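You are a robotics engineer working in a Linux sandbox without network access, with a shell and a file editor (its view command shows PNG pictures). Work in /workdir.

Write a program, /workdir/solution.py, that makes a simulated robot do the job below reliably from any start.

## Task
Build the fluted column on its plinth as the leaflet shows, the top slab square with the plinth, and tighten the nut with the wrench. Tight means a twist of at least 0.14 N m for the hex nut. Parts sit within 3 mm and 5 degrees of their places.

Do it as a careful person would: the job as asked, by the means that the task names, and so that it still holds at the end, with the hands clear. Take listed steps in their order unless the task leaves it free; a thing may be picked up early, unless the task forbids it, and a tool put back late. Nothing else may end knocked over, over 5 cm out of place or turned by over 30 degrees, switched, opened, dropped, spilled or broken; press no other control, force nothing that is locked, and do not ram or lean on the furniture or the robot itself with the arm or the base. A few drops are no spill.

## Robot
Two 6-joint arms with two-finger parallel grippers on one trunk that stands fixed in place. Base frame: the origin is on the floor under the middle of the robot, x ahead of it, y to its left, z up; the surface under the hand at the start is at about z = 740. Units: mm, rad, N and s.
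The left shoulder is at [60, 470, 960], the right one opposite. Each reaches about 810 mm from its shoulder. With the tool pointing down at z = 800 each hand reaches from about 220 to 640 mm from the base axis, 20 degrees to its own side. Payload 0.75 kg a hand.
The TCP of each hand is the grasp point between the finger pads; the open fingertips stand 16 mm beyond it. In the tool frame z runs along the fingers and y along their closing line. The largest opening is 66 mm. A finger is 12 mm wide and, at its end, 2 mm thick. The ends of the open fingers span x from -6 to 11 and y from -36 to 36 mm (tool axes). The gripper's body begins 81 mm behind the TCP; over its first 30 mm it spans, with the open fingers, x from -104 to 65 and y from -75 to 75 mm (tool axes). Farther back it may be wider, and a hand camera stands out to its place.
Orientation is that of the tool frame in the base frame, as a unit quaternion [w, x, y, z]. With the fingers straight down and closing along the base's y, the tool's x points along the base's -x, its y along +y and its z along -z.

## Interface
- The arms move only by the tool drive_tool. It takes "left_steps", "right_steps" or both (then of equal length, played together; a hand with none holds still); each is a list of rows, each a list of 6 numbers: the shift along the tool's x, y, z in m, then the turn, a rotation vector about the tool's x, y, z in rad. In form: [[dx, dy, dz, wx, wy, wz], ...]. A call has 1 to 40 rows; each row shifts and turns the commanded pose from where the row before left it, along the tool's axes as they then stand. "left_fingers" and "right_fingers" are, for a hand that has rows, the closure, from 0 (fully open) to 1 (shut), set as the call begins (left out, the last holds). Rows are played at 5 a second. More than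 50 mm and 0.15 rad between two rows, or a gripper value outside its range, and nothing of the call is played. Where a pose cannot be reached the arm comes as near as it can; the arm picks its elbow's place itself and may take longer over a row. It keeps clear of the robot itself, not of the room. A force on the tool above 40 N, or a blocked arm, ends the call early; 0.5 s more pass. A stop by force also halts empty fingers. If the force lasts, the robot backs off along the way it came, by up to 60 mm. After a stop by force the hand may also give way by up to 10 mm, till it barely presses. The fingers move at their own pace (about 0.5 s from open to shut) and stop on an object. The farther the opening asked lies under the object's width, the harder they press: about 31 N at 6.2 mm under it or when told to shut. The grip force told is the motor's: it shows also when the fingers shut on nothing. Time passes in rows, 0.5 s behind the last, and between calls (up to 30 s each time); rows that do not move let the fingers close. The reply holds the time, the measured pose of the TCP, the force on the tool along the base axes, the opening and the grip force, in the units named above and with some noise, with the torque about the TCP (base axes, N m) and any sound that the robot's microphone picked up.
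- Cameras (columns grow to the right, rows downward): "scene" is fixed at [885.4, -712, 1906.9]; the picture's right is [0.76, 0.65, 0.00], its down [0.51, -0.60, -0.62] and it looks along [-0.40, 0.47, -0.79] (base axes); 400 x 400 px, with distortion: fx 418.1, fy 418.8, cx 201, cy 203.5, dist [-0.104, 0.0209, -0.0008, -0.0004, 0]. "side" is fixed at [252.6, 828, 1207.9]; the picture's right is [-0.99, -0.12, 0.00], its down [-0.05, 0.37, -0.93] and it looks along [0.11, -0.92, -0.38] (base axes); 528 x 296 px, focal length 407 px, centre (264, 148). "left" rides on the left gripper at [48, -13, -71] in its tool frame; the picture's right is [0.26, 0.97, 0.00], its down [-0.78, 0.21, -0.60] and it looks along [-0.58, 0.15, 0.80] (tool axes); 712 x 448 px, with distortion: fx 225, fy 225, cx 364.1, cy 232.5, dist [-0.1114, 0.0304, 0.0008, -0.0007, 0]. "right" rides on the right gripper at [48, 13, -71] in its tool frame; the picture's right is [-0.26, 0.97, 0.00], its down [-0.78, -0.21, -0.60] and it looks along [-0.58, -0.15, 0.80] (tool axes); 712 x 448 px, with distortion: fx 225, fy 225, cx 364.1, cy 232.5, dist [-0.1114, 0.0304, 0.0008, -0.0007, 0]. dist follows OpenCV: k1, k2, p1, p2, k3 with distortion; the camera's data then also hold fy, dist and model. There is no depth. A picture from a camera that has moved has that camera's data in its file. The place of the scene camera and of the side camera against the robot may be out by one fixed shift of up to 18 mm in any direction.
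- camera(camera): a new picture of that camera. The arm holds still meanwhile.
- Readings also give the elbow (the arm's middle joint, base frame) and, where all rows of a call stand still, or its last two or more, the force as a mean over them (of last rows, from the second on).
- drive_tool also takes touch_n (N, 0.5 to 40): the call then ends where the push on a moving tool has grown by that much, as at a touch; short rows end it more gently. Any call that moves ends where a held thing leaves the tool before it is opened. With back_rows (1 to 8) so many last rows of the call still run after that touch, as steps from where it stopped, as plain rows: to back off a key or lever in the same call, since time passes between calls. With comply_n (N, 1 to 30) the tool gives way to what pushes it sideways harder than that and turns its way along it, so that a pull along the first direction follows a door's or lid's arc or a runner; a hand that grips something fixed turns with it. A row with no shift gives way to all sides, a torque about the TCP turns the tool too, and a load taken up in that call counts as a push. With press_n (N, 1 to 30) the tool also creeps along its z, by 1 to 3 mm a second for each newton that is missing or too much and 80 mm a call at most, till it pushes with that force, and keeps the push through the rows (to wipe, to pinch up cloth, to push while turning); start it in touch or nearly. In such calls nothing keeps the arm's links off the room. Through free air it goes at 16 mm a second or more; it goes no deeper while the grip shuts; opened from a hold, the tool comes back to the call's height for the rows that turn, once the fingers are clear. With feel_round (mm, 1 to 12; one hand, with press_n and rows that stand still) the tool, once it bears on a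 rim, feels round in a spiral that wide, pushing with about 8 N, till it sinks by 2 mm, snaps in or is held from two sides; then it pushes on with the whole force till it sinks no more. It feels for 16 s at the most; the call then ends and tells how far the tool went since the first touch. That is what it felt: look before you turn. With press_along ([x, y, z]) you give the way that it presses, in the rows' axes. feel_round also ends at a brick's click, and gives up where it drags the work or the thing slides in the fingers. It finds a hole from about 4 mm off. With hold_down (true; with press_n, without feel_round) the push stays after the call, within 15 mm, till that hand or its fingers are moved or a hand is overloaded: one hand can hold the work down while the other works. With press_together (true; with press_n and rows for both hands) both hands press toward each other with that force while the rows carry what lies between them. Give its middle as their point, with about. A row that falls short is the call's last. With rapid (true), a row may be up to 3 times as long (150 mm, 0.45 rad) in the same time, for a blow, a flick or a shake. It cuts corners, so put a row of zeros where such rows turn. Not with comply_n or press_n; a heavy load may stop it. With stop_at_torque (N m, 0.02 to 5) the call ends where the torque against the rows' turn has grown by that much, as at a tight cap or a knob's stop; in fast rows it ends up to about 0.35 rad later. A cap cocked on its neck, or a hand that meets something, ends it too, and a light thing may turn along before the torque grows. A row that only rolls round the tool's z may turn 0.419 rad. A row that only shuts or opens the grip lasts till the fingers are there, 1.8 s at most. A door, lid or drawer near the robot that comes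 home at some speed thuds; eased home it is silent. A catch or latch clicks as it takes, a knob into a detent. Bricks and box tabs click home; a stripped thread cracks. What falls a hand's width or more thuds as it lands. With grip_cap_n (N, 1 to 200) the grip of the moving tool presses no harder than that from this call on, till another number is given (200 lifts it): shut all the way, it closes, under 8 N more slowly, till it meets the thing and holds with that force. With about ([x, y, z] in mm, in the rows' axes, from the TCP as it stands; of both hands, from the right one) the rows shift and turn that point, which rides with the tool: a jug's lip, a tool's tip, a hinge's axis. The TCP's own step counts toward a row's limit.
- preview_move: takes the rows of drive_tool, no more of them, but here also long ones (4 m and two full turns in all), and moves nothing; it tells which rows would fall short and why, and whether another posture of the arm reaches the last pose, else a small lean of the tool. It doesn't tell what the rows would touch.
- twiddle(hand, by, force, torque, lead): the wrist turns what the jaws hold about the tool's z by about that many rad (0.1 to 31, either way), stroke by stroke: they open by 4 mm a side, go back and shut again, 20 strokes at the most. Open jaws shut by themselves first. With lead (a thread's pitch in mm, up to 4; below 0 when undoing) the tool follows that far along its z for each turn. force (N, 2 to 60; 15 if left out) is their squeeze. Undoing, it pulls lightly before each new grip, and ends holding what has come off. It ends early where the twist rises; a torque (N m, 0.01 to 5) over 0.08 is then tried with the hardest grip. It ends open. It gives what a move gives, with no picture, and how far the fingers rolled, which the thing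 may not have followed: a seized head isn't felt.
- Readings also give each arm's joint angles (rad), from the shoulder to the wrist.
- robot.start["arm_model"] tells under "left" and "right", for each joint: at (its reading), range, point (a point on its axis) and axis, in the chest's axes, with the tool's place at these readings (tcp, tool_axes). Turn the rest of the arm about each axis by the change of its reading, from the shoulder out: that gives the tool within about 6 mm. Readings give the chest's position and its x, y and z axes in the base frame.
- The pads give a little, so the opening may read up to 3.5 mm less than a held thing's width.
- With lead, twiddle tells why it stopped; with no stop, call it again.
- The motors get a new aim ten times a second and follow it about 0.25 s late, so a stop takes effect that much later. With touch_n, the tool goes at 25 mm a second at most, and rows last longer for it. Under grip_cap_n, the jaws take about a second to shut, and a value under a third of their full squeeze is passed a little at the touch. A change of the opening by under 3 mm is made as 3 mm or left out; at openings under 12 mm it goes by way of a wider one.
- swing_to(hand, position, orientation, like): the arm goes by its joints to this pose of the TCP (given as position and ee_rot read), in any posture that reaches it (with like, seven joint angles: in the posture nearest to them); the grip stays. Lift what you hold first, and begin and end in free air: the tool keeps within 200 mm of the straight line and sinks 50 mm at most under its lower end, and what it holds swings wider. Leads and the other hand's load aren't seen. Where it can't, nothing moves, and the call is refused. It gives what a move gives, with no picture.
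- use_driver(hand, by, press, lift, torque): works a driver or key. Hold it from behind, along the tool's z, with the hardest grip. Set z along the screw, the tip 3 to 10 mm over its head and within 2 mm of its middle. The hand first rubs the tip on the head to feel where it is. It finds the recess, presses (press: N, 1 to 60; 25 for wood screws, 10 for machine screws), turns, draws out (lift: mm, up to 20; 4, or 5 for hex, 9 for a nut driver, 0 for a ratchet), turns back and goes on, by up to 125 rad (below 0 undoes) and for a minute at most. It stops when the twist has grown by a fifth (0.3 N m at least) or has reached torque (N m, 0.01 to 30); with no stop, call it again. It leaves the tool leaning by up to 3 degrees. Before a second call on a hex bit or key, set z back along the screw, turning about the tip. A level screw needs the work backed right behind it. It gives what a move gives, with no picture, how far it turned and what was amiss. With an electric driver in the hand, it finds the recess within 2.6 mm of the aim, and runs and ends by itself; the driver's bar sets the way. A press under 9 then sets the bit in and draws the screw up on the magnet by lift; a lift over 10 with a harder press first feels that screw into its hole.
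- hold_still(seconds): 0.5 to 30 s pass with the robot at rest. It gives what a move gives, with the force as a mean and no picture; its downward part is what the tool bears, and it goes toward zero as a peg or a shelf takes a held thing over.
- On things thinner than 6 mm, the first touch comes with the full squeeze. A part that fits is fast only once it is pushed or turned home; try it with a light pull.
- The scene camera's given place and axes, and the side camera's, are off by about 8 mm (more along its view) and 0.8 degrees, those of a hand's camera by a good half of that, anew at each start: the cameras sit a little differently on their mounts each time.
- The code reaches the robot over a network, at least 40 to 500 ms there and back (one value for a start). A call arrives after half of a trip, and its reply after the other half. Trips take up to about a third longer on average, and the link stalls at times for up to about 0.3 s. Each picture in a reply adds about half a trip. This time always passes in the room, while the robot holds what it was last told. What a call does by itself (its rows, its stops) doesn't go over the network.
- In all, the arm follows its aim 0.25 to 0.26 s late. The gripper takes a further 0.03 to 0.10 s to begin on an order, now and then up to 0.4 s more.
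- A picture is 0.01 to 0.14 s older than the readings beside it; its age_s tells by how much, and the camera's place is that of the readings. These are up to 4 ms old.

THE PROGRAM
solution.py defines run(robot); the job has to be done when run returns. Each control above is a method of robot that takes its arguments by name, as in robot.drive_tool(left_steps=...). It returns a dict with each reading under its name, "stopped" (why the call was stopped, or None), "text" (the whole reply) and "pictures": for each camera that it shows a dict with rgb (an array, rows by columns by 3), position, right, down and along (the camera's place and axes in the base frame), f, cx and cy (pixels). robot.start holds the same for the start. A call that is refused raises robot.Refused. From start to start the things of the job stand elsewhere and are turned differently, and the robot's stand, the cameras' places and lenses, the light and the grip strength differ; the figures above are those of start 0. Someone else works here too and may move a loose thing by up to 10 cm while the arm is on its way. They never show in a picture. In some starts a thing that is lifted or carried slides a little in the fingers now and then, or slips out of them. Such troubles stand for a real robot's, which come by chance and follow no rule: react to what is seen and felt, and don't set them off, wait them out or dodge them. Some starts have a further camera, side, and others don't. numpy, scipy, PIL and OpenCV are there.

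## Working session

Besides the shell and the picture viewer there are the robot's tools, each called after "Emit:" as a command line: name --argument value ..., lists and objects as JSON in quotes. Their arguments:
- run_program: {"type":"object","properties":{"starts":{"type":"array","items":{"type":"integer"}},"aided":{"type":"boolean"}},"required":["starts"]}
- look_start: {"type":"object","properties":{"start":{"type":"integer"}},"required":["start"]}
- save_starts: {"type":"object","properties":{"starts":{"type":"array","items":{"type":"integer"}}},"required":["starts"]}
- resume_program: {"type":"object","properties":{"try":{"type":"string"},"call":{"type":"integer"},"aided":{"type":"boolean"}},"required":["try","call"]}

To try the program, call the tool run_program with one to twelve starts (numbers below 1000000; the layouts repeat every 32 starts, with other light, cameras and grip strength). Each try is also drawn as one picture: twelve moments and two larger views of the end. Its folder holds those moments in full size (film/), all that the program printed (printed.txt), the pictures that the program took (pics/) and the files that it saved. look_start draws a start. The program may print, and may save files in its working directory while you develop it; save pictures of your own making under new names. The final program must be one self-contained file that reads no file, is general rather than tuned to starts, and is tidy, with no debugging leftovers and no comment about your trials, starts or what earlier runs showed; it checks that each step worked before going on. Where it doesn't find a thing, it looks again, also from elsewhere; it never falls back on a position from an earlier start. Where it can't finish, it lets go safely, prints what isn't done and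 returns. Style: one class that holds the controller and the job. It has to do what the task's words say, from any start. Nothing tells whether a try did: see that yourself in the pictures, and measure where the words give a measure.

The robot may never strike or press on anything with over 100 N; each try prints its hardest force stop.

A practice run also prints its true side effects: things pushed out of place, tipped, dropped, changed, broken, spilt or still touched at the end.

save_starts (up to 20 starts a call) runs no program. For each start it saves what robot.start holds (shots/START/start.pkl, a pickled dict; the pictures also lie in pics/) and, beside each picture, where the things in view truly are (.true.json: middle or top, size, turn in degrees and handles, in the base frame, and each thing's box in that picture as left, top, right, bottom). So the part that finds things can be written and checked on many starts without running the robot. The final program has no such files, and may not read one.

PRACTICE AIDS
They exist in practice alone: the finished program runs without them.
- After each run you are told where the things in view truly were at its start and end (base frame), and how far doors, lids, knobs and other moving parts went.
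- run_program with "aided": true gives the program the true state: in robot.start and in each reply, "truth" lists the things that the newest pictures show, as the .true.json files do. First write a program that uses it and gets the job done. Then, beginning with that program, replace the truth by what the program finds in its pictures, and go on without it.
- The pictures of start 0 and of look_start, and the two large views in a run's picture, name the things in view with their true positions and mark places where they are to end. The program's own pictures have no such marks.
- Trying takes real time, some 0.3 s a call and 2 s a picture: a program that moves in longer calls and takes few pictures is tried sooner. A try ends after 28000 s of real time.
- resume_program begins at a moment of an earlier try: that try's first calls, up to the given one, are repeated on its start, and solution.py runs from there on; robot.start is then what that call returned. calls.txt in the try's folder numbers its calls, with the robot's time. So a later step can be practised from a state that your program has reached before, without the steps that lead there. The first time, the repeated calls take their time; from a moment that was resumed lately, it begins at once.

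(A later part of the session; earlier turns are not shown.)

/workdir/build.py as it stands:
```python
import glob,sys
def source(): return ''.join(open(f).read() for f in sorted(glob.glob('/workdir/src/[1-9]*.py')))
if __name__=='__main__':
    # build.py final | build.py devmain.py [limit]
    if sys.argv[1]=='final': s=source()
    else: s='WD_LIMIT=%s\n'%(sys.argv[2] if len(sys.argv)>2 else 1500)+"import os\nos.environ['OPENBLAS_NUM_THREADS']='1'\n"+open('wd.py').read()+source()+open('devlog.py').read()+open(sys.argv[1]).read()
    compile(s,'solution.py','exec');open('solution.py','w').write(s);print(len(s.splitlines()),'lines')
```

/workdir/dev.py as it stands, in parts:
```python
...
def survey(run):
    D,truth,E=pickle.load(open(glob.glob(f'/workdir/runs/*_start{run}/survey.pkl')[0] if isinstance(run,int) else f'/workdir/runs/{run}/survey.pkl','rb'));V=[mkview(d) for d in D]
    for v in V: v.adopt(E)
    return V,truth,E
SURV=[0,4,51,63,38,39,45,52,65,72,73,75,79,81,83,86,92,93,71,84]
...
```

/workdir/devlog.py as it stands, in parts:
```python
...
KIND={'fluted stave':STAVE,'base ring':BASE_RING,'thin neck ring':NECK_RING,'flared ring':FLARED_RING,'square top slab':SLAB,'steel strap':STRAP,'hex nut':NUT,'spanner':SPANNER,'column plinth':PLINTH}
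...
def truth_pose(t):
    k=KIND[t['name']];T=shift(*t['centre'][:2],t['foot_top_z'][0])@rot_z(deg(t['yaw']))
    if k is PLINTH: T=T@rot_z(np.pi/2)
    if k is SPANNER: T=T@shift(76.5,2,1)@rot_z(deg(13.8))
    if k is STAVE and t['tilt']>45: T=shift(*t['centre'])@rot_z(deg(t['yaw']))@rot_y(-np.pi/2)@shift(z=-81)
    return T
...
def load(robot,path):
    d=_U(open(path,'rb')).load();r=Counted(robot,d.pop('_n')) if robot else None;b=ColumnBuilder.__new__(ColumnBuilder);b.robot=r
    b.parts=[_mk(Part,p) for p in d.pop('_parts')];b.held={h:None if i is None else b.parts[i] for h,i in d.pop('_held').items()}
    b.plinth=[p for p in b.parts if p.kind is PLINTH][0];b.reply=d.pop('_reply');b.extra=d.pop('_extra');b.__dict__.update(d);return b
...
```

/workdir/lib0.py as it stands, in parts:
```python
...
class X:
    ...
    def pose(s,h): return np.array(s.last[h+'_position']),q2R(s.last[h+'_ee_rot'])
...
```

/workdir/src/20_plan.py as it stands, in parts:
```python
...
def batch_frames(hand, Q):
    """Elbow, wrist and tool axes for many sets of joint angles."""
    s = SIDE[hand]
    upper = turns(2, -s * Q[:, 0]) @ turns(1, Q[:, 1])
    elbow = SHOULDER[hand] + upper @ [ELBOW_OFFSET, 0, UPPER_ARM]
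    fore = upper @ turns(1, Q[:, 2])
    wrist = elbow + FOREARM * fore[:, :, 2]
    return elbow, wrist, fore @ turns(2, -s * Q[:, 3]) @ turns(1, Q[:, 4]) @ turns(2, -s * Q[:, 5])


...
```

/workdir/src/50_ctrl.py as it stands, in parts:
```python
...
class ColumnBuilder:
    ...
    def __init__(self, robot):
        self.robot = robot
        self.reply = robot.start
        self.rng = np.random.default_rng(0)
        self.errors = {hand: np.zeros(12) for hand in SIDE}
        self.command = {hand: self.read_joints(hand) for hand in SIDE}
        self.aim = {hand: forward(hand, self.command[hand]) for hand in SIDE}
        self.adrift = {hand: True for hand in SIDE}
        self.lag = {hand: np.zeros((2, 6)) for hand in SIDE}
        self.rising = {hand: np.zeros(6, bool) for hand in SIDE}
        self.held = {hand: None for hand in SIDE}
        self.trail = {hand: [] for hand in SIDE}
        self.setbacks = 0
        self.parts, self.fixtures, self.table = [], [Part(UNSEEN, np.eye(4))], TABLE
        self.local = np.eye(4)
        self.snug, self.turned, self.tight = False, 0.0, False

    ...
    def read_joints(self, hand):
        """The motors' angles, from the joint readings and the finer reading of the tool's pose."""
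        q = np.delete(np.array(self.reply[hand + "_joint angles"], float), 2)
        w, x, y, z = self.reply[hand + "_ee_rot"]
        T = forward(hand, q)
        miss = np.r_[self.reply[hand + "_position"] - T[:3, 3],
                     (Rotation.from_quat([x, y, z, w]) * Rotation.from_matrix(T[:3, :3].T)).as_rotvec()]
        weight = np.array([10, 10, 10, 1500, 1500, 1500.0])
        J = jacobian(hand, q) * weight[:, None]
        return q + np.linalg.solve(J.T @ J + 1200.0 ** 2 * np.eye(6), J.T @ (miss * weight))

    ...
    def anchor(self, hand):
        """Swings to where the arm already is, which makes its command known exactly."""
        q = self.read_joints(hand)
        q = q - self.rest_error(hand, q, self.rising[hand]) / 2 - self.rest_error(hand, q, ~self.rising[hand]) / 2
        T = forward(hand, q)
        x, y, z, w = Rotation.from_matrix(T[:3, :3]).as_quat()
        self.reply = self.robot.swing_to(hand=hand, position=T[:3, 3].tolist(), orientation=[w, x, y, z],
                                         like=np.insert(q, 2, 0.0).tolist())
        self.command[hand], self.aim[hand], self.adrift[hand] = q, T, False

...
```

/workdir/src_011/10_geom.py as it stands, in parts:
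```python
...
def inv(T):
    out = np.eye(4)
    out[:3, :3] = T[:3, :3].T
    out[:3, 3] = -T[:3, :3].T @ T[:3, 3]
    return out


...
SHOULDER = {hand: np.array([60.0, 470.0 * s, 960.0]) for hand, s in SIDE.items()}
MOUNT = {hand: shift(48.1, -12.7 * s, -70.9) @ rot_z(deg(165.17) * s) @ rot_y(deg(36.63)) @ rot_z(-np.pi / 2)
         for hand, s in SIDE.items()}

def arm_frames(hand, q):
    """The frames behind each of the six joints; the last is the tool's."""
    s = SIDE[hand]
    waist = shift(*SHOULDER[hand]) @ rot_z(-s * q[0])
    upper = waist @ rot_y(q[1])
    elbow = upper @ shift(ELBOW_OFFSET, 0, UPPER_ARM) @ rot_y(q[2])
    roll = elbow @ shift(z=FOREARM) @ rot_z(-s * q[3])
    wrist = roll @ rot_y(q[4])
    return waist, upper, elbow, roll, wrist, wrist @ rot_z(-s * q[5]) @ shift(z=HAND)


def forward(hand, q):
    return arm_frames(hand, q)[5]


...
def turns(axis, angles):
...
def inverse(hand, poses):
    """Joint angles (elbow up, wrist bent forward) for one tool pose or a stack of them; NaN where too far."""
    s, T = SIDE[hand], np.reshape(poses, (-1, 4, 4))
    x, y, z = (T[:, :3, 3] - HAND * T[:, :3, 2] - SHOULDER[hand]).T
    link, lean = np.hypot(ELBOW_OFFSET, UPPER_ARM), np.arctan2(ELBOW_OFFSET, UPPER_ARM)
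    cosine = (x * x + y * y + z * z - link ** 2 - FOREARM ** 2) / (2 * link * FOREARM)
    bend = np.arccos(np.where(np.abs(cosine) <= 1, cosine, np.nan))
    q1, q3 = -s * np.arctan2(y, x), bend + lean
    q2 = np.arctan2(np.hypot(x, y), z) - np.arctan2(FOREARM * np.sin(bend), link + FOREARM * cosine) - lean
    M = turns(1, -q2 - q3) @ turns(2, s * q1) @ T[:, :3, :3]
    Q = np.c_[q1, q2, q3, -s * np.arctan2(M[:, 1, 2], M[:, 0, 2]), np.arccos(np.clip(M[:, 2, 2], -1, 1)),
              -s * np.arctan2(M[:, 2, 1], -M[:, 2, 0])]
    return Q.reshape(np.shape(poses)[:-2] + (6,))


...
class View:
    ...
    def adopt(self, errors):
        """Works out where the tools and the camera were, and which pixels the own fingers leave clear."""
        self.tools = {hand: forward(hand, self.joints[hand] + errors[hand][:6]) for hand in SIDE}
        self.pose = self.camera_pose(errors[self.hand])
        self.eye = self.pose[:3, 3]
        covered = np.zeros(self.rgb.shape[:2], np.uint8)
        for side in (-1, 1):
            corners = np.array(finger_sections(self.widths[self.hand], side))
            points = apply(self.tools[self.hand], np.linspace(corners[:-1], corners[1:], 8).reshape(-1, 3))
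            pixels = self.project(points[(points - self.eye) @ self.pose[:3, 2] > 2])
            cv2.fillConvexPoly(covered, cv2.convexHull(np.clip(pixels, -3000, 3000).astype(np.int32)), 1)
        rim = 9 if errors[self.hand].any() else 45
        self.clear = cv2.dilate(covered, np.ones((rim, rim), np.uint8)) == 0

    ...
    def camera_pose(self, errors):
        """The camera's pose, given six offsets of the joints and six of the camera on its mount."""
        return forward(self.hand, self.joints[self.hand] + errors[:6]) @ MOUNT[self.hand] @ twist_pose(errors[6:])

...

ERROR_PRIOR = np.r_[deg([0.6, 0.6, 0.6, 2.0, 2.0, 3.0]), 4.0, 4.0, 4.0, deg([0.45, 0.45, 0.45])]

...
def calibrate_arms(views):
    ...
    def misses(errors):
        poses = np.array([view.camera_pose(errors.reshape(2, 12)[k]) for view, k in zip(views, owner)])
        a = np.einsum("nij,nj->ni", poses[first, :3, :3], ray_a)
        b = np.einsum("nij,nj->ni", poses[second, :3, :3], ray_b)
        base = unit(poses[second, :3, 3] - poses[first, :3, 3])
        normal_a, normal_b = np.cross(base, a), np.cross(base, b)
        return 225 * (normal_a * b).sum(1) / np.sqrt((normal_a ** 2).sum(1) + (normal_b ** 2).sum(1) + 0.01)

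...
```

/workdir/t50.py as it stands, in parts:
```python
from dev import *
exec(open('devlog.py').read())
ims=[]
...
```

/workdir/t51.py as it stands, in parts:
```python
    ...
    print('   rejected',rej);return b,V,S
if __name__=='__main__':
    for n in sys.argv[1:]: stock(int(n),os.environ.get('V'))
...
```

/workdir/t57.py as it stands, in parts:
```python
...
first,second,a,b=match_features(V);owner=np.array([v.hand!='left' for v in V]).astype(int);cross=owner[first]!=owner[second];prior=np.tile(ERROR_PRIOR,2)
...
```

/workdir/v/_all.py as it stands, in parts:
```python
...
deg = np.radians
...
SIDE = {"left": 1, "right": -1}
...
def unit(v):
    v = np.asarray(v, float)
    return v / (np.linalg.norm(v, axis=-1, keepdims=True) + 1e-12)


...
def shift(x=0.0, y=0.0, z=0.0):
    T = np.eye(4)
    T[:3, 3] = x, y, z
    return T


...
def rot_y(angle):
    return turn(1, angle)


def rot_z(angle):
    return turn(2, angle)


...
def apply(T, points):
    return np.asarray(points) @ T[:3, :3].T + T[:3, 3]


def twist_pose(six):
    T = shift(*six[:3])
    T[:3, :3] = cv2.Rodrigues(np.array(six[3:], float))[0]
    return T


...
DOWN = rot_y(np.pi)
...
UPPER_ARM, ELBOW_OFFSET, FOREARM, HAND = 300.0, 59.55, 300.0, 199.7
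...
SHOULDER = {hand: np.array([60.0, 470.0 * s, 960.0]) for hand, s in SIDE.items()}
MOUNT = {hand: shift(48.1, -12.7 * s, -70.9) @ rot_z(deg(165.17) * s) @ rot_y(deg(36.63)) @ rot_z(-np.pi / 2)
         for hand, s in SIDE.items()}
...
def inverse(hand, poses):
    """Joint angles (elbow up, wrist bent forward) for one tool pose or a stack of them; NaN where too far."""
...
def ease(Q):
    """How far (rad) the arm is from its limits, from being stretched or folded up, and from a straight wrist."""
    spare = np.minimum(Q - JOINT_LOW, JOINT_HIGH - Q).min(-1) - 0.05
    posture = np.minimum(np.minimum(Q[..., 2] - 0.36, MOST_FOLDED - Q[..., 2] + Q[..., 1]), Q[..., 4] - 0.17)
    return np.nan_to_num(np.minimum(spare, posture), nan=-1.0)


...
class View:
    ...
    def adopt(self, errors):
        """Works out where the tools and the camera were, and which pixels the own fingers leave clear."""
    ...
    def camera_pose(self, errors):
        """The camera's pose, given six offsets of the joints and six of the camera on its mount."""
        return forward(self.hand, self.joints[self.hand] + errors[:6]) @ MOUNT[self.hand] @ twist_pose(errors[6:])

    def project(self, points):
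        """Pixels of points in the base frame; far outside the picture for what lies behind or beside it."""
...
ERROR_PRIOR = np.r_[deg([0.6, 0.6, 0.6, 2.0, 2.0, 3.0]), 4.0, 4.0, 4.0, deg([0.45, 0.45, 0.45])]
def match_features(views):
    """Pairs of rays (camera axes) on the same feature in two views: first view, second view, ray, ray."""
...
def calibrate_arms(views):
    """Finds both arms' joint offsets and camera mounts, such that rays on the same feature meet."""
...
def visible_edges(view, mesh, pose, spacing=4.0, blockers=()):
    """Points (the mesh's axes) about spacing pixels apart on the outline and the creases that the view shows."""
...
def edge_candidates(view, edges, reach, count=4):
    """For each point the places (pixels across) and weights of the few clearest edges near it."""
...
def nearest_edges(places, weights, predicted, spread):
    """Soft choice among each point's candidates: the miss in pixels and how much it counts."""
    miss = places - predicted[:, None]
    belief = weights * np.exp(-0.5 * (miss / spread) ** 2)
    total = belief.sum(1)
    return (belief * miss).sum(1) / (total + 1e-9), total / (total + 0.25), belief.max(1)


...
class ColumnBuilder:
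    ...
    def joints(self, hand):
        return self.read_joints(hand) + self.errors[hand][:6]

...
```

View /workdir/v/a.png

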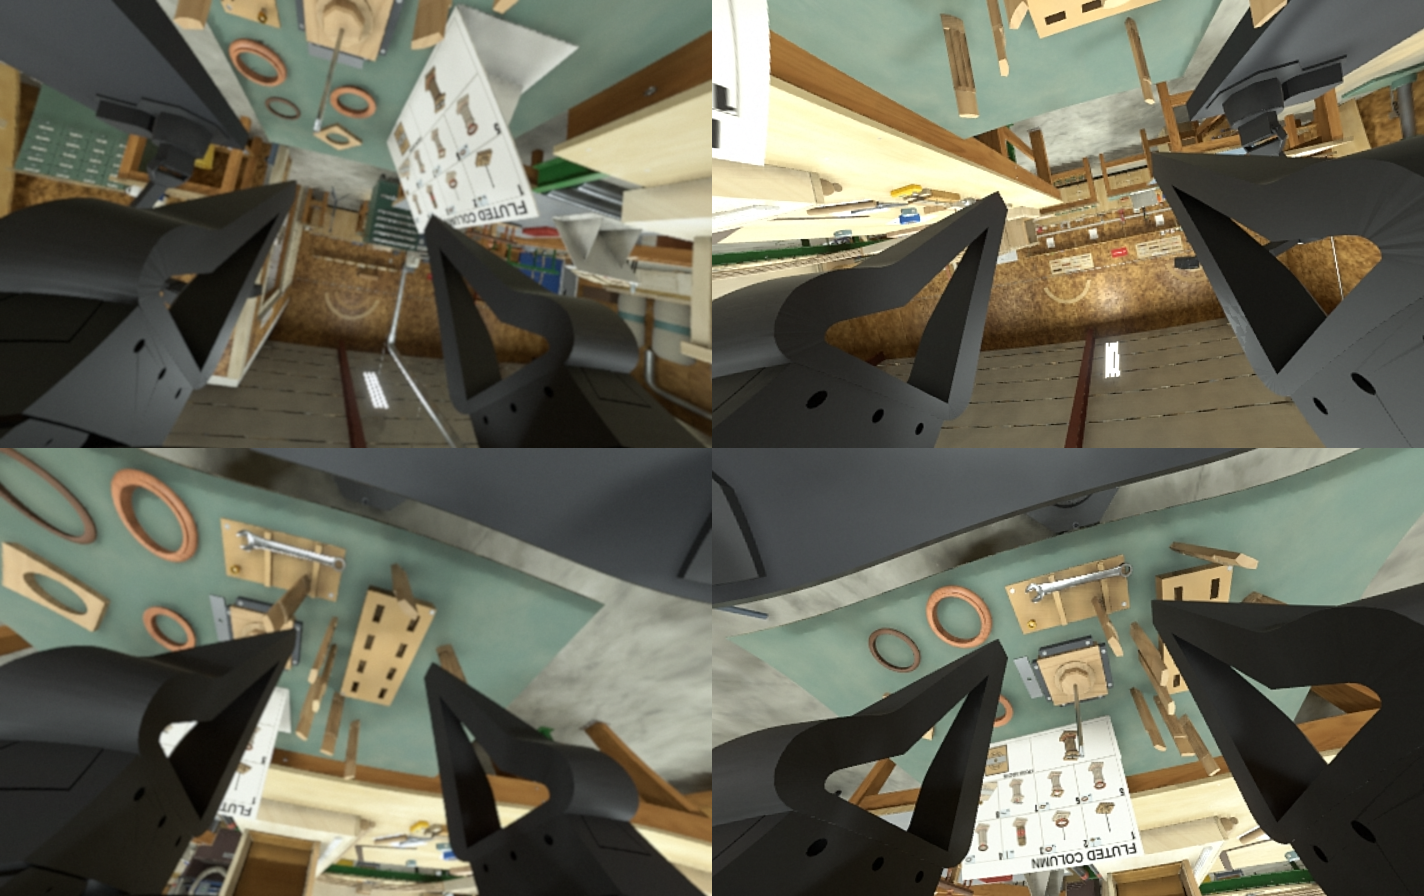

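```bash
cd /workdir; cat > t58.py <<'EOF'
exec(open('t57.py').read().split("e=np.r_[E")[0])
prior=np.r_[prior,8,8,8,deg([.5,.5,.5])]
def misses(errors):
    B0=shift(*SHOULDER['right'])@twist_pose(errors[24:])@shift(*-SHOULDER['right'])
    P=np.array([(B0 if k else np.eye(4))@v.camera_pose(errors[:24].reshape(2,12)[k]) for v,k in zip(V,owner)]);A=np.einsum('nij,nj->ni',P[first,:3,:3],a);B=np.einsum('nij,nj->ni',P[second,:3,:3],b);base=unit(P[second,:3,3]-P[first,:3,3]);na,nb=np.cross(base,A),np.cross(base,B)
    return 225*(na*B).sum(1)/np.sqrt((na**2).sum(1)+(nb**2).sum(1)+.01)
def solve(e,scales,mask):
    e=e.copy()
    for step,scale in enumerate(scales):
        miss=misses(e)
        if step%4==0: slope=np.array([(misses(e+1e-3*r)-miss)/1e-3 for r in np.diag(prior)]).T
        w=1/(1+(miss/scale)**2)**2/scale**2/4*mask;N=slope.T@(slope*w[:,None])+np.eye(30);e-=prior*np.linalg.solve(N,slope.T@(w*miss)+e/prior)
    m=misses(e);print('ok',(abs(m[~cross])<.7).sum(),(abs(m[cross])<.7).sum(),(e/prior).round(1)[[0,1,2,12,13,14]],e[24:27].round(1),np.degrees(e[27:]).round(2));return e
S=np.r_[np.geomspace(12,.5,14),[.5]*6];e1=solve(np.zeros(30),S,~cross);e2=solve(e1,[np.where(cross,s,.5) for s in S],1)
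EOF
for n in 84 86 52 65 79 81 92; do python3 t58.py $n | tail -1; done; python3 - <<'EOF'
import pickle,json,glob
for n in (0,20,5): 
    s=pickle.load(open(f'/workdir/shots/{n}/start.pkl','rb'));print(n,s['chest position'],s['chest axes'],s['arm_model']['right'][list(s['arm_model']['right'])[0]] if 0 else '')
print(open('/workdir/runs/014_start84/calls.txt').read()[:600])
EOF
```

```text
ok 1095 97 [ 0.2 -0.3 -0.6 -1.4  0.2  0.3] [10.7 -6.2  3.2] [ 0.33 -0.41 -0.6 ]
ok 1227 225 [-0.6  0.  -0.2 -0.6  0.8  0.8] [ 0.  -2.5  0. ] [ 0.14 -0.56 -0.25]
ok 1262 220 [ 0.  -0.3 -0.6 -1.5  0.4  0.1] [ 9.9 -7.1  2.3] [ 0.27 -0.59 -0.63]
ok 1348 488 [-0.8 -0.   0.3  0.5  0.2  0.3] [-8.1 -0.9  1.5] [-0.07  0.09  0.2 ]
ok 1387 431 [-0.5  0.2  0.  -0.3 -0.   0.4] [-1.1 -1.5 -3. ] [-0.04  0.11 -0.13]
ok 1037 338 [ 0.   0.5  0.4 -0.6  0.7  0.1] [ 3.9 -4.   0.9] [-0.03 -0.08 -0.24]
ok 1448 400 [ 0.2  0.6 -0.6 -0.2  0.2 -0.1] [ 2.4 -0.4 -2.3] [-0.05  0.02 -0.08]
0 [-0.1, -0.0, 960.1] [[1.0, -0.0002, 0.0], [0.0002, 1.0, 0.0], [0.0, 0.0, 1.0]] 
20 [-0.1, -0.1, 960.0] [[1.0, -0.0002, 0.0], [0.0002, 1.0, 0.0], [0.0, 0.0, 1.0]] 
5 [0.1, 0.0, 960.1] [[1.0, -0.0002, 0.0], [0.0002, 1.0, 0.0], [0.0, 0.0, 1.0]] 
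1 0.9 s swing_to
2 3.1 s drive_tool
3 4.1 s swing_to
4 6.3 s drive_tool
5 6.5 s preview_move
6 9.3 s drive_tool
7 9.5 s preview_move
8 11.9 s drive_tool
9 12.2 s camera
10 12.5 s preview_move
11 17.1 s drive_tool
12 17.4 s camera
13 17.8 s preview_move
14 20.5 s drive_tool
15 20.8 s camera
16 21.2 s preview_move
17 25.2 s drive_tool
18 25.5 s camera
19 25.9 s preview_move
20 31.3 s drive_tool
21 31.6 s camera
22 31.9 s preview_move
23 38.5 s drive_tool
24 38.8 s camera
25 39.2 s preview_move
26 44.5 s drive_tool
27 44.8 s camera
28 45.2 s preview_move
29 48.5 s drive_tool
30 48.8 s camera
31 4
```

```bash
cd /workdir; cat > t59.py <<'EOF'
exec(open('t57.py').read().split("e=np.r_[E")[0]);exec(open('devlog.py').read())
things=[(KIND[t['name']].mesh,shift(z=-.5)@truth_pose(t)) for t in truth if t['tilt']<1 and t['name'] not in('hex nut','spanner')]
def edge_cal(e,reaches):
    e=e.copy()
    for reach in reaches:
        A=[];pl=[];we=[]
        for v,k in zip(V,owner):
            v.adopt(dict(zip(SIDE,e.reshape(2,12))));P=[];X=[]
            for m,T in things:
                ed=visible_edges(v,m,T,6,[t for t in things if t[1] is not T])
                if len(ed.points): P.append(apply(T,ed.points));X.append(ed)
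            if not P: continue
            ed=Record(pixels=np.vstack([x.pixels for x in X]),across=np.vstack([x.across for x in X]));P=np.vstack(P);a_,b_=edge_candidates(v,ed,reach);pl.append(a_);we.append(b_);S=np.zeros((len(P),24));pose=v.pose
            for j in range(12):
                d=e.reshape(2,12)[k].copy();d[j]+=.01*ERROR_PRIOR[j];v.pose=v.camera_pose(d);v.eye=v.pose[:3,3];S[:,12*k+j]=((v.project(P)-ed.pixels)*ed.across).sum(1)/.01
            A.append(S)
        A=np.vstack(A);pl=np.vstack(pl);we=np.vstack(we);st=np.zeros(24)
        for w in np.geomspace(reach*.55,.7,7):
            mi,c,sc=nearest_edges(pl,we,A@st,w);Wt=A.T*c/(2*w*w+1)/10;st+=np.linalg.solve(Wt@A+np.eye(24),Wt@mi-e/prior-st)
        e+=st*prior
    m=misses(e);print('edge score %.2f'%sc.mean(),'ok',(abs(m[~cross])<.7).sum(),(abs(m[cross])<.7).sum());print((e/prior).round(1).reshape(2,12));print(np.histogram(m[cross],np.arange(-6,6.1,.5))[0]);return e
e=np.r_[E['left'],E['right']];print((e/prior).round(1).reshape(2,12));e=edge_cal(e,(12,8,5,3,2,2))
m=misses(e);bad=cross&(abs(m)>1)&(abs(m)<6);import collections;print(collections.Counter(zip(first[bad].tolist(),second[bad].tolist())).most_common(8))
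EOF
for n in 84 52 86; do python3 t59.py $n; done
```

```text
[[ 0.8  0.8 -0.9 -0.3 -0.5 -0.1  0.5  0.  -0.5  0.6  0.2  0.1]
 [-4.  -0.1 -0.   2.9  0.1 -1.  -0.1  0.9 -1.9 -0.4  0.1 -0.1]]
edge score 0.53 ok 1089 132
[[ 1.1 -0.5  0.4 -0.5 -0.6 -0.   0.2  0.4 -1.3  0.6  0.2  0.2]
 [-4.1 -0.6  0.3  3.   0.1 -1.2 -0.3  0.9 -1.7 -0.4 -0.3 -0.4]]
[ 1  3  6  2  6  5 13 13 15 43 46 60 38 26  7  4  2  5  4  9  2  7  7  9]
[((4, 15), 27), ((5, 15), 24), ((3, 15), 9), ((4, 14), 9), ((9, 16), 5), ((1, 16), 4), ((5, 10), 4), ((7, 19), 4)]Traceback (most recent call last):
  File "/workdir/t59.py", line 2, in <module>
    things=[(KIND[t['name']].mesh,shift(z=-.5)@truth_pose(t)) for t in truth if t['tilt']<1 and t['name'] not in('hex nut','spanner')]
             ~~~~^^^^^^^^^^^
KeyError: 'column leaflet'
Traceback (most recent call last):
  File "/workdir/t59.py", line 2, in <module>
    things=[(KIND[t['name']].mesh,shift(z=-.5)@truth_pose(t)) for t in truth if t['tilt']<1 and t['name'] not in('hex nut','spanner')]
             ~~~~^^^^^^^^^^^
KeyError: 'column leaflet'
```

```bash
cd /workdir; sed -i "s/if t\['tilt'\]<1 and/if t['name'] in KIND and t['tilt']<1 and/" t59.py; for n in 52 86 81 92; do python3 t59.py $n | head -6; done
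```

```text
[[ 0.8  0.8 -0.9 -0.3 -0.5 -0.1  0.5  0.  -0.5  0.6  0.2  0.1]
 [-4.  -0.1 -0.   2.9  0.1 -1.  -0.1  0.9 -1.9 -0.4  0.1 -0.1]]
edge score 0.53 ok 1089 132
[[ 1.1 -0.5  0.4 -0.5 -0.6 -0.   0.2  0.4 -1.3  0.6  0.2  0.2]
 [-4.1 -0.6  0.3  3.   0.1 -1.2 -0.3  0.9 -1.7 -0.4 -0.3 -0.4]]
[ 1  3  6  2  6  5 13 13 15 43 46 60 38 26  7  4  2  5  4  9  2  7  7  9]
[[-0.5  1.  -0.5  0.4  0.4 -0.1  1.2  0.7  1.1  0.3 -0.4 -0.5]
 [-1.3  0.7  0.8  0.9 -0.2 -0.7 -0.7 -0.8  2.5  1.   0.7  0.5]]
edge score 0.57 ok 1051 145
[[-0.8  0.2 -0.6  0.4  0.5 -0.1  1.2  0.6  0.8  0.3 -0.4 -0.4]
 [-1.3 -0.1  0.4  0.9 -0.1 -0.7 -0.6 -1.   3.   0.9  0.6  0.3]]
[ 4  4  4  3  6  5 11  8 11 43 75 85 28 18 11 13  7  3  8  8  5  7 10  6]
[[ 0.2  0.7  0.4 -0.7  1.2  0.7  0.6 -0.1 -0.8 -0.2  0.5  0.1]
 [-1.5  0.7  0.1  1.7  0.9  0.8  0.6  0.8 -2.4 -0.3  0.1  0.1]]
edge score 0.45 ok 664 179
[[-0.4  0.8 -1.  -0.5  1.3  0.5  1.2 -1.4 -0.5 -0.3  0.4  0.1]
 [-2.7  0.  -0.5  1.8  1.   0.6  1.   0.2 -2.  -0.4 -0.4 -0.3]]
[ 5  5  4  3  4  9  5  8 17 26 56 62 73 47 50 19 17 20 25 23 15  7 10  9]
[[ 0.4  0.3 -0.5  0.8 -1.4 -0.3  0.6  0.  -1.9  0.   1.4  1. ]
 [-0.5  0.3 -0.1 -0.7  0.1 -0.   0.6  0.2 -0.1  1.3  0.5  0.3]]
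edge score 0.53 ok 1200 231
[[ 0.4 -0.7  1.2  0.6 -1.4 -0.2  0.5  0.2 -2.3 -0.4  1.4  1. ]
 [ 0.7  0.  -0.  -0.7  0.1 -0.   0.5  0.  -0.   1.2  0.6  0.4]]
[  4   4  12  11   7  12  15  23  18  31  78  44 107 106  24  22  15   7   5   9   6   3   4   4]
```

```bash
cd /workdir; cat > t60.py <<'EOF'
from dev import *
exec(open('devlog.py').read())
# per arm: 12 usual, base 6, links (upper, offset, fore) 3, sag q2 q3 q5 3
EXTRA=np.r_[5,5,5,deg([.5,.5,.01]),2,2,2,deg([.5,.5,.5])]
def cam(v,e):
    h=v.hand;s=SIDE[h];q=v.joints[h]+e[:6];fo=np.sin(q[1]+q[2]);lev=.42*np.sin(q[1]+.196)+.3*fo;q=q+[0,e[21]*(lev-.3)/.3,e[22]*(fo-.7),0,0,0]
    T=shift(*SHOULDER[h])@twist_pose(e[12:18])@rot_z(-s*q[0])@rot_y(q[1])@shift(ELBOW_OFFSET+e[19],0,UPPER_ARM+e[18])@rot_y(q[2])@shift(z=FOREARM+e[20])@rot_z(-s*q[3])
    W=T@rot_y(q[4]);return T@rot_y(q[4]-e[23]*W[2,0])@rot_z(-s*q[5])@shift(z=HAND)@MOUNT[h]@twist_pose(e[6:12])
def run(n,use):
    V,truth,E=survey(n);first,second,a,b=match_features(V);owner=np.array([v.hand!='left' for v in V]).astype(int);cross=owner[first]!=owner[second]
    pr=np.r_[ERROR_PRIOR*np.r_[2,1.5,1.5,[1]*9],EXTRA*np.maximum(use,1e-3)];prior=np.tile(pr,2);N=24
    def misses(errors):
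        P=np.array([cam(v,errors.reshape(2,N)[k]) for v,k in zip(V,owner)]);A=np.einsum('nij,nj->ni',P[first,:3,:3],a);B=np.einsum('nij,nj->ni',P[second,:3,:3],b);base=unit(P[second,:3,3]-P[first,:3,3]);na,nb=np.cross(base,A),np.cross(base,B)
        return 225*(na*B).sum(1)/np.sqrt((na**2).sum(1)+(nb**2).sum(1)+.01)
    things=[(KIND[t['name']].mesh,shift(z=-.5)@truth_pose(t)) for t in truth if t['name'] in KIND and t['tilt']<1 and t['name'] not in('hex nut','spanner')]
    e=np.r_[E['left'],np.zeros(12),E['right'],np.zeros(12)]
    for reach in (14,10,7,5,3,2,2):
        A=[];pl=[];we=[]
        for v,k in zip(V,owner):
            v.pose=cam(v,e.reshape(2,N)[k]);v.eye=v.pose[:3,3];P=[];X=[]
            for m,T in things:
                ed=visible_edges(v,m,T,7,[t for t in things if t[1] is not T] if reach<4 else [])
                if len(ed.points): P.append(apply(T,ed.points));X.append(ed)
            if not P: continue
            ed=Record(pixels=np.vstack([x.pixels for x in X]),across=np.vstack([x.across for x in X]));P=np.vstack(P);a_,b_=edge_candidates(v,ed,reach);pl.append(a_);we.append(b_);S=np.zeros((len(P),2*N))
            for j in range(N):
                d=e.reshape(2,N)[k].copy();d[j]+=.01*pr[j];v.pose=cam(v,d);v.eye=v.pose[:3,3];S[:,N*k+j]=((v.project(P)-ed.pixels)*ed.across).sum(1)/.01
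            A.append(S)
        A=np.vstack(A);pl=np.vstack(pl);we=np.vstack(we);st=np.zeros(2*N);m0=misses(e);sl=np.array([(misses(e+1e-3*r)-m0)/1e-3 for r in np.diag(prior)]).T
        for w in np.geomspace(reach*.55,.7,7):
            mi,c,sc=nearest_edges(pl,we,A@st,w);Wt=A.T*c/(2*w*w+1)/10;m=m0+sl@st;s_=np.where(cross,w*.7,.5 if reach<6 else 1);w2=1/(1+(m/s_)**2)**2/s_**2/4
            st+=np.linalg.solve(Wt@A+sl.T@(sl*w2[:,None])+np.eye(2*N),Wt@mi-sl.T@(w2*m)-e/prior-st)
        e+=st*prior
    m=misses(e);print(n,'edge %.3f'%sc.mean(),'ok',(abs(m[~cross])<.7).sum(),(abs(m[cross])<.7).sum(),end=' ')
    U=np.r_[[57.3]*6,1,1,1,[57.3]*3,1,1,1,[57.3]*3,1,1,1,[57.3]*3];x=e.reshape(2,N)*U
    print(' | '.join(str(r[[0,1,2]].round(1))+str(r[12:][np.array(use)>0].round(1)) for r in x),flush=True)
if __name__=='__main__':
  for n in map(int,sys.argv[1:]):
    for use in ([0]*12,[1]*5+[0]*7,[0]*6+[1]*3+[0]*3,[0]*9+[1]*3): run(n,np.array(use))
EOF
(python3 t60.py 84 81 > o1.txt & python3 t60.py 52 92 > o2.txt; wait); cat o1.txt o2.txt
```

```text
84 edge 0.474 ok 1279 81 [ 0.6 -0.4  0.2][] | [-2.2 -0.2  0. ][]
84 edge 0.604 ok 1338 147 [ 0.2 -0.4 -0.2][-4.2 -0.9 -0.6  0.   0.4] | [-1.7  0.2  0.2][ 2.4 -5.4 -1.2  0.4 -0.4]
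84 edge 0.486 ok 1303 93 [ 0.6 -0.3  0. ][-1.9 -0.6 -1.1] | [-2.3 -0.2  0. ][ 0.6 -0.1  0.3]
84 edge 0.477 ok 1286 78 [ 0.6 -0.6  0.4][ 0.1 -0.1 -0. ] | [-2.3 -0.1 -0.1][-0.1 -0.1 -0. ]
81 edge 0.421 ok 997 245 [-0.1  0.6 -0.5][] | [-1.6  0.3 -0.2][]
81 edge 0.647 ok 1181 376 [0.3 0.2 0.3][ 9.  -2.6  0.9  0.  -0.2] | [-1.   0.4  0.1][ 7.1 -3.8  1.1  0.  -0.3]
81 edge 0.452 ok 1146 278 [ 0.   0.5 -0.1][4.5 1.4 3.3] | [-1.6  0.2 -0. ][1.7 0.6 1. ]
81 edge 0.440 ok 1017 251 [-0.1  1.4 -1.1][-0.5 -0.1  0. ] | [-1.6  0.7 -0.6][-0.2 -0.   0. ]
52 edge 0.497 ok 1501 224 [ 0.6 -0.  -0. ][] | [-2.3 -0.3  0. ][]
52 edge 0.631 ok 1597 292 [ 0.2 -0.3 -0.3][-4.5 -0.8 -0.7  0.1  0.4] | [-1.8  0.2  0.1][ 1.5 -5.3 -0.1  0.3 -0.4]
52 edge 0.514 ok 1531 261 [ 0.5 -0.1 -0.2][-2.5 -0.4 -1.3] | [-2.3 -0.2 -0. ][ 0.3 -0.1 -1.5]
52 edge 0.498 ok 1512 252 [ 0.6 -0.1  0. ][ 0.1 -0.1 -0.2] | [-2.3 -0.4  0.1][ 0.1  0.  -0.1]
92 edge 0.496 ok 1734 410 [0.2 0.  0.1][] | [ 0.4  0.  -0. ][]
92 edge 0.622 ok 1803 508 [-0.5  0.1 -0.2][-10.8   1.2  -0.1  -0.    0. ] | [ 0.4  0.  -0. ][ 0.7  1.6 -0.3 -0.1  0. ]
92 edge 0.541 ok 1794 450 [ 0.   0.  -0.2][-3.4 -0.5 -5.1] | [ 0.5  0.1 -0. ][0.6 0.3 0.5]
92 edge 0.517 ok 1778 434 [ 0.1 -1.   0.9][ 0.5 -0.1 -0.1] | [ 0.4  0.2 -0.2][-0.1  0.1 -0. ]
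```

```bash
cd /workdir; cp -r src src_014
python3 - <<'EOF'
p='/workdir/src/10_geom.py';s=open(p).read()
s=s.replace('''MOUNT = {hand''','''NOMINAL = {hand: shift(*SHOULDER[hand]) for hand in SIDE}
# How each shoulder truly stands, once the pictures have told.
STAND = dict(NOMINAL)
MOUNT = {hand''')
s=s.replace('''def arm_frames(hand, q):''','''def arm_frames(hand, q, stand=None):''')
s=s.replace("waist = shift(*SHOULDER[hand]) @ rot_z(-s * q[0])","waist = (STAND[hand] if stand is None else stand) @ rot_z(-s * q[0])")
s=s.replace('''def forward(hand, q):
    return arm_frames(hand, q)[5]
''','''def forward(hand, q, stand=None):
    return arm_frames(hand, q, stand)[5]


def true_tool(hand, q, errors):
    """The tool's pose at these motor angles.  The errors: six of the joints, six of the camera's mount, six of the stand."""
    return forward(hand, q + errors[:6], NOMINAL[hand] @ twist_pose(errors[12:]))
''')
s=s.replace('''    s, T = SIDE[hand], np.reshape(poses, (-1, 4, 4))
    x, y, z = (T[:, :3, 3] - HAND * T[:, :3, 2] - SHOULDER[hand]).T''','''    s, T = SIDE[hand], inv(STAND[hand]) @ np.reshape(poses, (-1, 4, 4))
    x, y, z = (T[:, :3, 3] - HAND * T[:, :3, 2]).T''')
s=s.replace("self.tools = {hand: forward(hand, self.joints[hand] + errors[hand][:6]) for hand in SIDE}","self.tools = {hand: true_tool(hand, self.joints[hand], errors[hand]) for hand in SIDE}")
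s=s.replace('''        """The camera's pose, given six offsets of the joints and six of the camera on its mount."""
        return forward(self.hand, self.joints[self.hand] + errors[:6]) @ MOUNT[self.hand] @ twist_pose(errors[6:])''','''        return true_tool(self.hand, self.joints[self.hand], errors) @ MOUNT[self.hand] @ twist_pose(errors[6:12])''')
s=s.replace("ERROR_PRIOR = np.r_[deg([0.6, 0.6, 0.6, 2.0, 2.0, 3.0]), 4.0, 4.0, 4.0, deg([0.45, 0.45, 0.45])]","ERROR_PRIOR = np.r_[deg([0.7, 0.35, 0.35, 2.5, 2.0, 3.0]), 4.0, 4.0, 4.0, deg([0.45, 0.45, 0.45]), 5.0, 5.0, 1.0, deg([0.25, 0.25, 0.01])]")
s=s.replace("errors.reshape(2, 12)","errors.reshape(2, -1)").replace("np.zeros(24)","np.zeros(len(prior))").replace("np.eye(24)","np.eye(len(prior))")
open(p,'w').write(s)
p='/workdir/src/20_plan.py';s=open(p).read()
s=s.replace("""    upper = turns(2, -s * Q[:, 0]) @ turns(1, Q[:, 1])
    elbow = SHOULDER[hand] + upper""","""    upper = STAND[hand][:3, :3] @ turns(2, -s * Q[:, 0]) @ turns(1, Q[:, 1])
    elbow = STAND[hand][:3, 3] + upper""")
open(p,'w').write(s)
p='/workdir/src/50_ctrl.py';s=open(p).read()
s=s.replace("self.errors = {hand: np.zeros(12) for hand in SIDE}","self.errors = {hand: np.zeros(len(ERROR_PRIOR)) for hand in SIDE}\n        STAND.update(NOMINAL)")
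s=s.replace("""        T = forward(hand, q)
        miss = np.r_[self.reply""","""        T = forward(hand, q, NOMINAL[hand])
        miss = np.r_[self.reply""")
s=s.replace("""        T = forward(hand, q)
        x, y, z, w =""","""        T = forward(hand, q, NOMINAL[hand])
        x, y, z, w =""").replace("self.command[hand], self.aim[hand], self.adrift[hand] = q, T, False","self.command[hand], self.aim[hand], self.adrift[hand] = q, forward(hand, q), False")
open(p,'w').write(s)
p='/workdir/dev.py';s=open(p).read()
s=s.replace("""    for v in V: v.adopt(E)
    return V,truth,E""","""    E={h:np.r_[e,np.zeros(18-len(e))] for h,e in E.items()}
    for v in V: v.adopt(E)
    return V,truth,E""")
open(p,'w').write(s)
p='/workdir/t60.py';s=open(p).read()
s=s.replace("ERROR_PRIOR*np.r_[2,1.5,1.5,[1]*9]","deg([1.2,.9,.9,2.5,2,3]),ERROR_PRIOR[6:12]").replace("E['left'],np.zeros(12),E['right'],np.zeros(12)","E['left'],np.zeros(6),E['right'],np.zeros(6)")
s=s[:s.index("if __name__")]+"""    pickle.dump({h:r[:18] for h,r in zip(SIDE,e.reshape(2,N))},open('v/ref_%d.pkl'%n,'wb'))
if __name__=='__main__':
  for n in map(int,sys.argv[1:]): run(n,np.array([1]*5+[0]*7))
"""
open(p,'w').write(s)
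EOF
(python3 t60.py 0 4 51 63 38 39 45 52 65 72 > o1.txt & python3 t60.py 73 75 79 81 83 86 92 93 71 84 > o2.txt; wait); cat o1.txt o2.txt
```

```text
0 edge 0.622 ok 1666 427 [-0.2 -0.1  0.1][ 4.4 -0.1 -1.5 -0.1  0. ] | [-0.8 -0.1  0.3][-2.7 -1.8 -1.2  0.2 -0.2]
4 edge 0.608 ok 1286 359 [-0.9  0.4 -0.1][ 2.3  3.5  0.2 -0.1 -0.3] | [-0.4  0.2  0.1][ 6.9 -0.1 -0.4  0.1 -0.2]
51 edge 0.653 ok 1547 469 [-0.7 -0.1  0.1][ 5.3  1.2 -0.1 -0.1  0.1] | [ 1.2 -0.2 -0.3][-2.2  3.2 -0.7 -0.2  0.4]
63 edge 0.599 ok 1499 515 [ 0.7  0.5 -0.2][-3.5 -1.8  0.3  0.1 -0.3] | [ 0.6 -0.  -0.9][-9.1  0.7 -1.9 -0.1  0.5]
38 edge 0.603 ok 1835 365 [ 0.6 -0.2  0.4][-2.1 -1.7  0.3  0.2  0. ] | [ 0.   0.1 -0.3][-1.4  0.1 -0.5 -0.   0.2]
39 edge 0.627 ok 1616 431 [-0.9  0.3  0.3][ 0.7  2.4  0.9 -0.1 -0.4] | [ 0.2  0.3 -0.1][-2.2  0.2 -0.5 -0.  -0.2]
45 edge 0.636 ok 1558 582 [ 0.6  0.2 -0.2][-1.9 -1.6 -0.1  0.1 -0. ] | [-0.2  0.3  0.3][-1.2 -0.3  0.1  0.1 -0.4]
52 edge 0.631 ok 1597 292 [ 0.2 -0.3 -0.3][-4.5 -0.8 -0.7  0.1  0.4] | [-1.8  0.2  0.1][ 1.5 -5.3 -0.1  0.3 -0.4]
65 edge 0.640 ok 1659 565 [-0.5 -0.   0.2][ 3.8  1.8  0.6 -0.1  0.1] | [0.6 0.2 0.2][-4.5  1.2  0.7 -0.1 -0.1]
72 edge 0.600 ok 1419 409 [ 0.  -0.1  0.3][ 1.5 -0.1 -0.4  0.  -0.1] | [-0.5 -0.4  0.1][-6.3 -2.2  0.6  0.   0.4]
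73 edge 0.646 ok 1613 417 [-0.   0.5  0. ][ 3.4 -0.2 -0.2  0.  -0.5] | [-0.1  0.1  0.2][-1.5 -0.1 -0.3  0.  -0.1]
75 edge 0.624 ok 1487 572 [ 0.6  0.4 -0. ][ 1.6 -2.3 -0.4  0.1 -0.3] | [ 0.5 -0.1 -0.1][ 4.8  1.7 -1.5 -0.1  0.1]
79 edge 0.610 ok 1644 537 [-1.2  0.   0.1][-5.   2.6  0.1 -0.1 -0.1] | [ 0.5 -0.1  0.3][ 8.2  2.7 -0.3 -0.2  0. ]
81 edge 0.647 ok 1181 376 [0.3 0.2 0.3][ 9.  -2.6  0.9  0.  -0.2] | [-1.   0.4  0.1][ 7.1 -3.8  1.1  0.  -0.3]
83 edge 0.616 ok 1439 367 [-0.6 -0.2  0.1][ 6.   1.3 -0.7 -0.1  0.2] | [ 1.2 -0.4 -0.3][-2.   3.2 -1.3 -0.2  0.4]
86 edge 0.629 ok 1569 317 [-0.2  0.  -0.1][ 2.5  1.  -0.2 -0.1  0. ] | [-0.6  0.5  0.4][ 0.9 -1.1  0.8  0.1 -0.6]
92 edge 0.623 ok 1803 509 [-0.5  0.1 -0.2][-10.8   1.2  -0.1  -0.    0. ] | [ 0.4  0.  -0. ][ 0.7  1.6 -0.4 -0.1  0. ]
93 edge 0.630 ok 1515 404 [ 0.1 -0.3 -0. ][-2.8  0.4 -0.3 -0.   0.3] | [ 0.4 -0.2 -0.2][ 2.   0.9 -2.1 -0.1  0.1]
71 edge 0.618 ok 1766 477 [-0.9  0.3  0.3][ 0.9  2.5  0.6 -0.1 -0.4] | [0.2 0.2 0.1][-2.5  0.4 -0.4  0.  -0.2]
84 edge 0.604 ok 1338 147 [ 0.2 -0.4 -0.2][-4.2 -0.9 -0.6  0.   0.4] | [-1.7  0.2  0.2][ 2.4 -5.4 -1.2  0.4 -0.4]
```

```bash
cd /workdir; cat > t61.py <<'EOF'
from dev import *
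rng=np.random.default_rng(0)
WORK={}
for h in SIDE:
    L=[]
    while len(L)<200:
        T=shift(rng.uniform(250,650),SIDE[h]*rng.uniform(-100,450),rng.uniform(750,950))@rot_z(rng.uniform(-3,3))@rot_y(rng.uniform(0,.9))@rot_z(rng.uniform(-3,3))@DOWN;q=inverse(h,T)
        if ease(q)>.05: L.append(q)
    WORK[h]=L
def compare(E,R):
    A=np.array([true_tool(h,q,E[h]) for h in SIDE for q in WORK[h]]);B=np.array([true_tool(h,q,R[h]) for h in SIDE for q in WORK[h]])
    a,b=A[:,:3,3],B[:,:3,3];a0,b0=a-a.mean(0),b-b.mean(0);th=np.arctan2((a0[:,0]*b0[:,1]-a0[:,1]*b0[:,0]).sum(),(a0[:,:2]*b0[:,:2]).sum());d=a0@rot_z(th)[:3,:3].T-b0
    tilt=np.degrees(Rotation.from_matrix(rot_z(th)[:3,:3]@A[:,:3,:3]@B[:,:3,:3].transpose(0,2,1)).as_rotvec())
    return 'xy %.1f z %.1f max %.1f rot %s'%(np.sqrt((d[:,:2]**2).sum(1).mean()),d[:,2].std(),np.linalg.norm(d,axis=1).max(),np.sqrt((tilt**2).mean(0)).round(2))
if __name__=='__main__':
  for n in map(int,sys.argv[1:]):
    V,truth,E=survey(n);R=pickle.load(open('v/ref_%d.pkl'%n,'rb'))
    for v in V: v.adopt({h:np.zeros(18) for h in SIDE})
    E2,ag=calibrate_arms(V);pickle.dump(E2,open('v/ray_%d.pkl'%n,'wb'));print(n,'old',compare(E,R),'| new',compare(E2,R),ag,flush=True)
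EOF
(python3 t61.py 0 4 51 63 38 39 45 52 65 72 > o1.txt & python3 t61.py 73 75 79 81 83 86 92 93 71 84 > o2.txt; wait); cat o1.txt o2.txt
```

```text
0 old xy 0.5 z 0.3 max 1.1 rot [0.1  0.06 0.01] | new xy 0.2 z 0.2 max 0.5 rot [0.03 0.07 0.05] 1565
4 old xy 1.7 z 0.4 max 2.3 rot [0.08 0.21 0.07] | new xy 0.4 z 0.4 max 1.3 rot [0.08 0.22 0.06] 1283
51 old xy 0.8 z 0.8 max 2.4 rot [0.16 0.32 0.06] | new xy 0.9 z 0.5 max 1.7 rot [0.1  0.27 0.03] 1565
63 old xy 1.6 z 1.0 max 3.9 rot [0.27 0.25 0.04] | new xy 0.7 z 0.7 max 2.1 rot [0.22 0.15 0.04] 1662
38 old xy 0.7 z 0.5 max 1.4 rot [0.14 0.1  0.03] | new xy 0.2 z 0.5 max 1.2 rot [0.1  0.08 0.06] 1663
39 old xy 0.9 z 0.5 max 1.6 rot [0.05 0.29 0.04] | new xy 0.3 z 0.5 max 1.4 rot [0.04 0.29 0.01] 1644
45 old xy 0.6 z 0.5 max 1.6 rot [0.06 0.25 0.06] | new xy 0.3 z 0.5 max 1.2 rot [0.04 0.24 0.02] 1794
52 old xy 1.6 z 0.6 max 3.2 rot [0.21 0.13 0.14] | new xy 0.6 z 0.2 max 1.1 rot [0.05 0.06 0.03] 1486
65 old xy 0.3 z 0.4 max 1.1 rot [0.11 0.1  0.03] | new xy 0.3 z 0.4 max 1.2 rot [0.13 0.11 0.02] 1837
72 old xy 0.8 z 0.8 max 2.6 rot [0.12 0.21 0.08] | new xy 0.2 z 0.5 max 1.4 rot [0.06 0.16 0.04] 1505
73 old xy 0.3 z 0.6 max 2.2 rot [0.08 0.29 0.04] | new xy 0.3 z 0.6 max 1.3 rot [0.01 0.31 0.01] 1620
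75 old xy 1.1 z 0.6 max 2.6 rot [0.17 0.15 0.15] | new xy 0.5 z 0.4 max 1.2 rot [0.08 0.11 0.02] 1727
79 old xy 0.7 z 0.4 max 1.7 rot [0.14 0.07 0.04] | new xy 0.3 z 0.2 max 0.9 rot [0.07 0.07 0.04] 1821
81 old xy 0.6 z 0.6 max 1.7 rot [0.04 0.3  0.1 ] | new xy 0.9 z 0.5 max 1.6 rot [0.05 0.23 0.02] 1368
83 old xy 0.8 z 0.7 max 2.2 rot [0.16 0.32 0.1 ] | new xy 0.7 z 0.5 max 1.5 rot [0.08 0.28 0.04] 1508
86 old xy 0.8 z 1.1 max 3.4 rot [0.19 0.44 0.15] | new xy 0.7 z 0.7 max 2.4 rot [0.07 0.3  0.06] 1449
92 old xy 0.2 z 0.1 max 0.7 rot [0.03 0.04 0.04] | new xy 0.3 z 0.1 max 0.6 rot [0.03 0.03 0.03] 1842
93 old xy 0.3 z 0.8 max 1.6 rot [0.07 0.25 0.02] | new xy 0.4 z 0.6 max 1.6 rot [0.04 0.25 0.02] 1587
71 old xy 0.9 z 0.7 max 1.8 rot [0.05 0.27 0.08] | new xy 0.5 z 0.6 max 1.6 rot [0.03 0.29 0.05] 1833
84 old xy 7.2 z 1.2 max 12.9 rot [0.26 0.31 0.83] | new xy 0.5 z 0.4 max 1.8 rot [0.12 0.13 0.07] 1181
```

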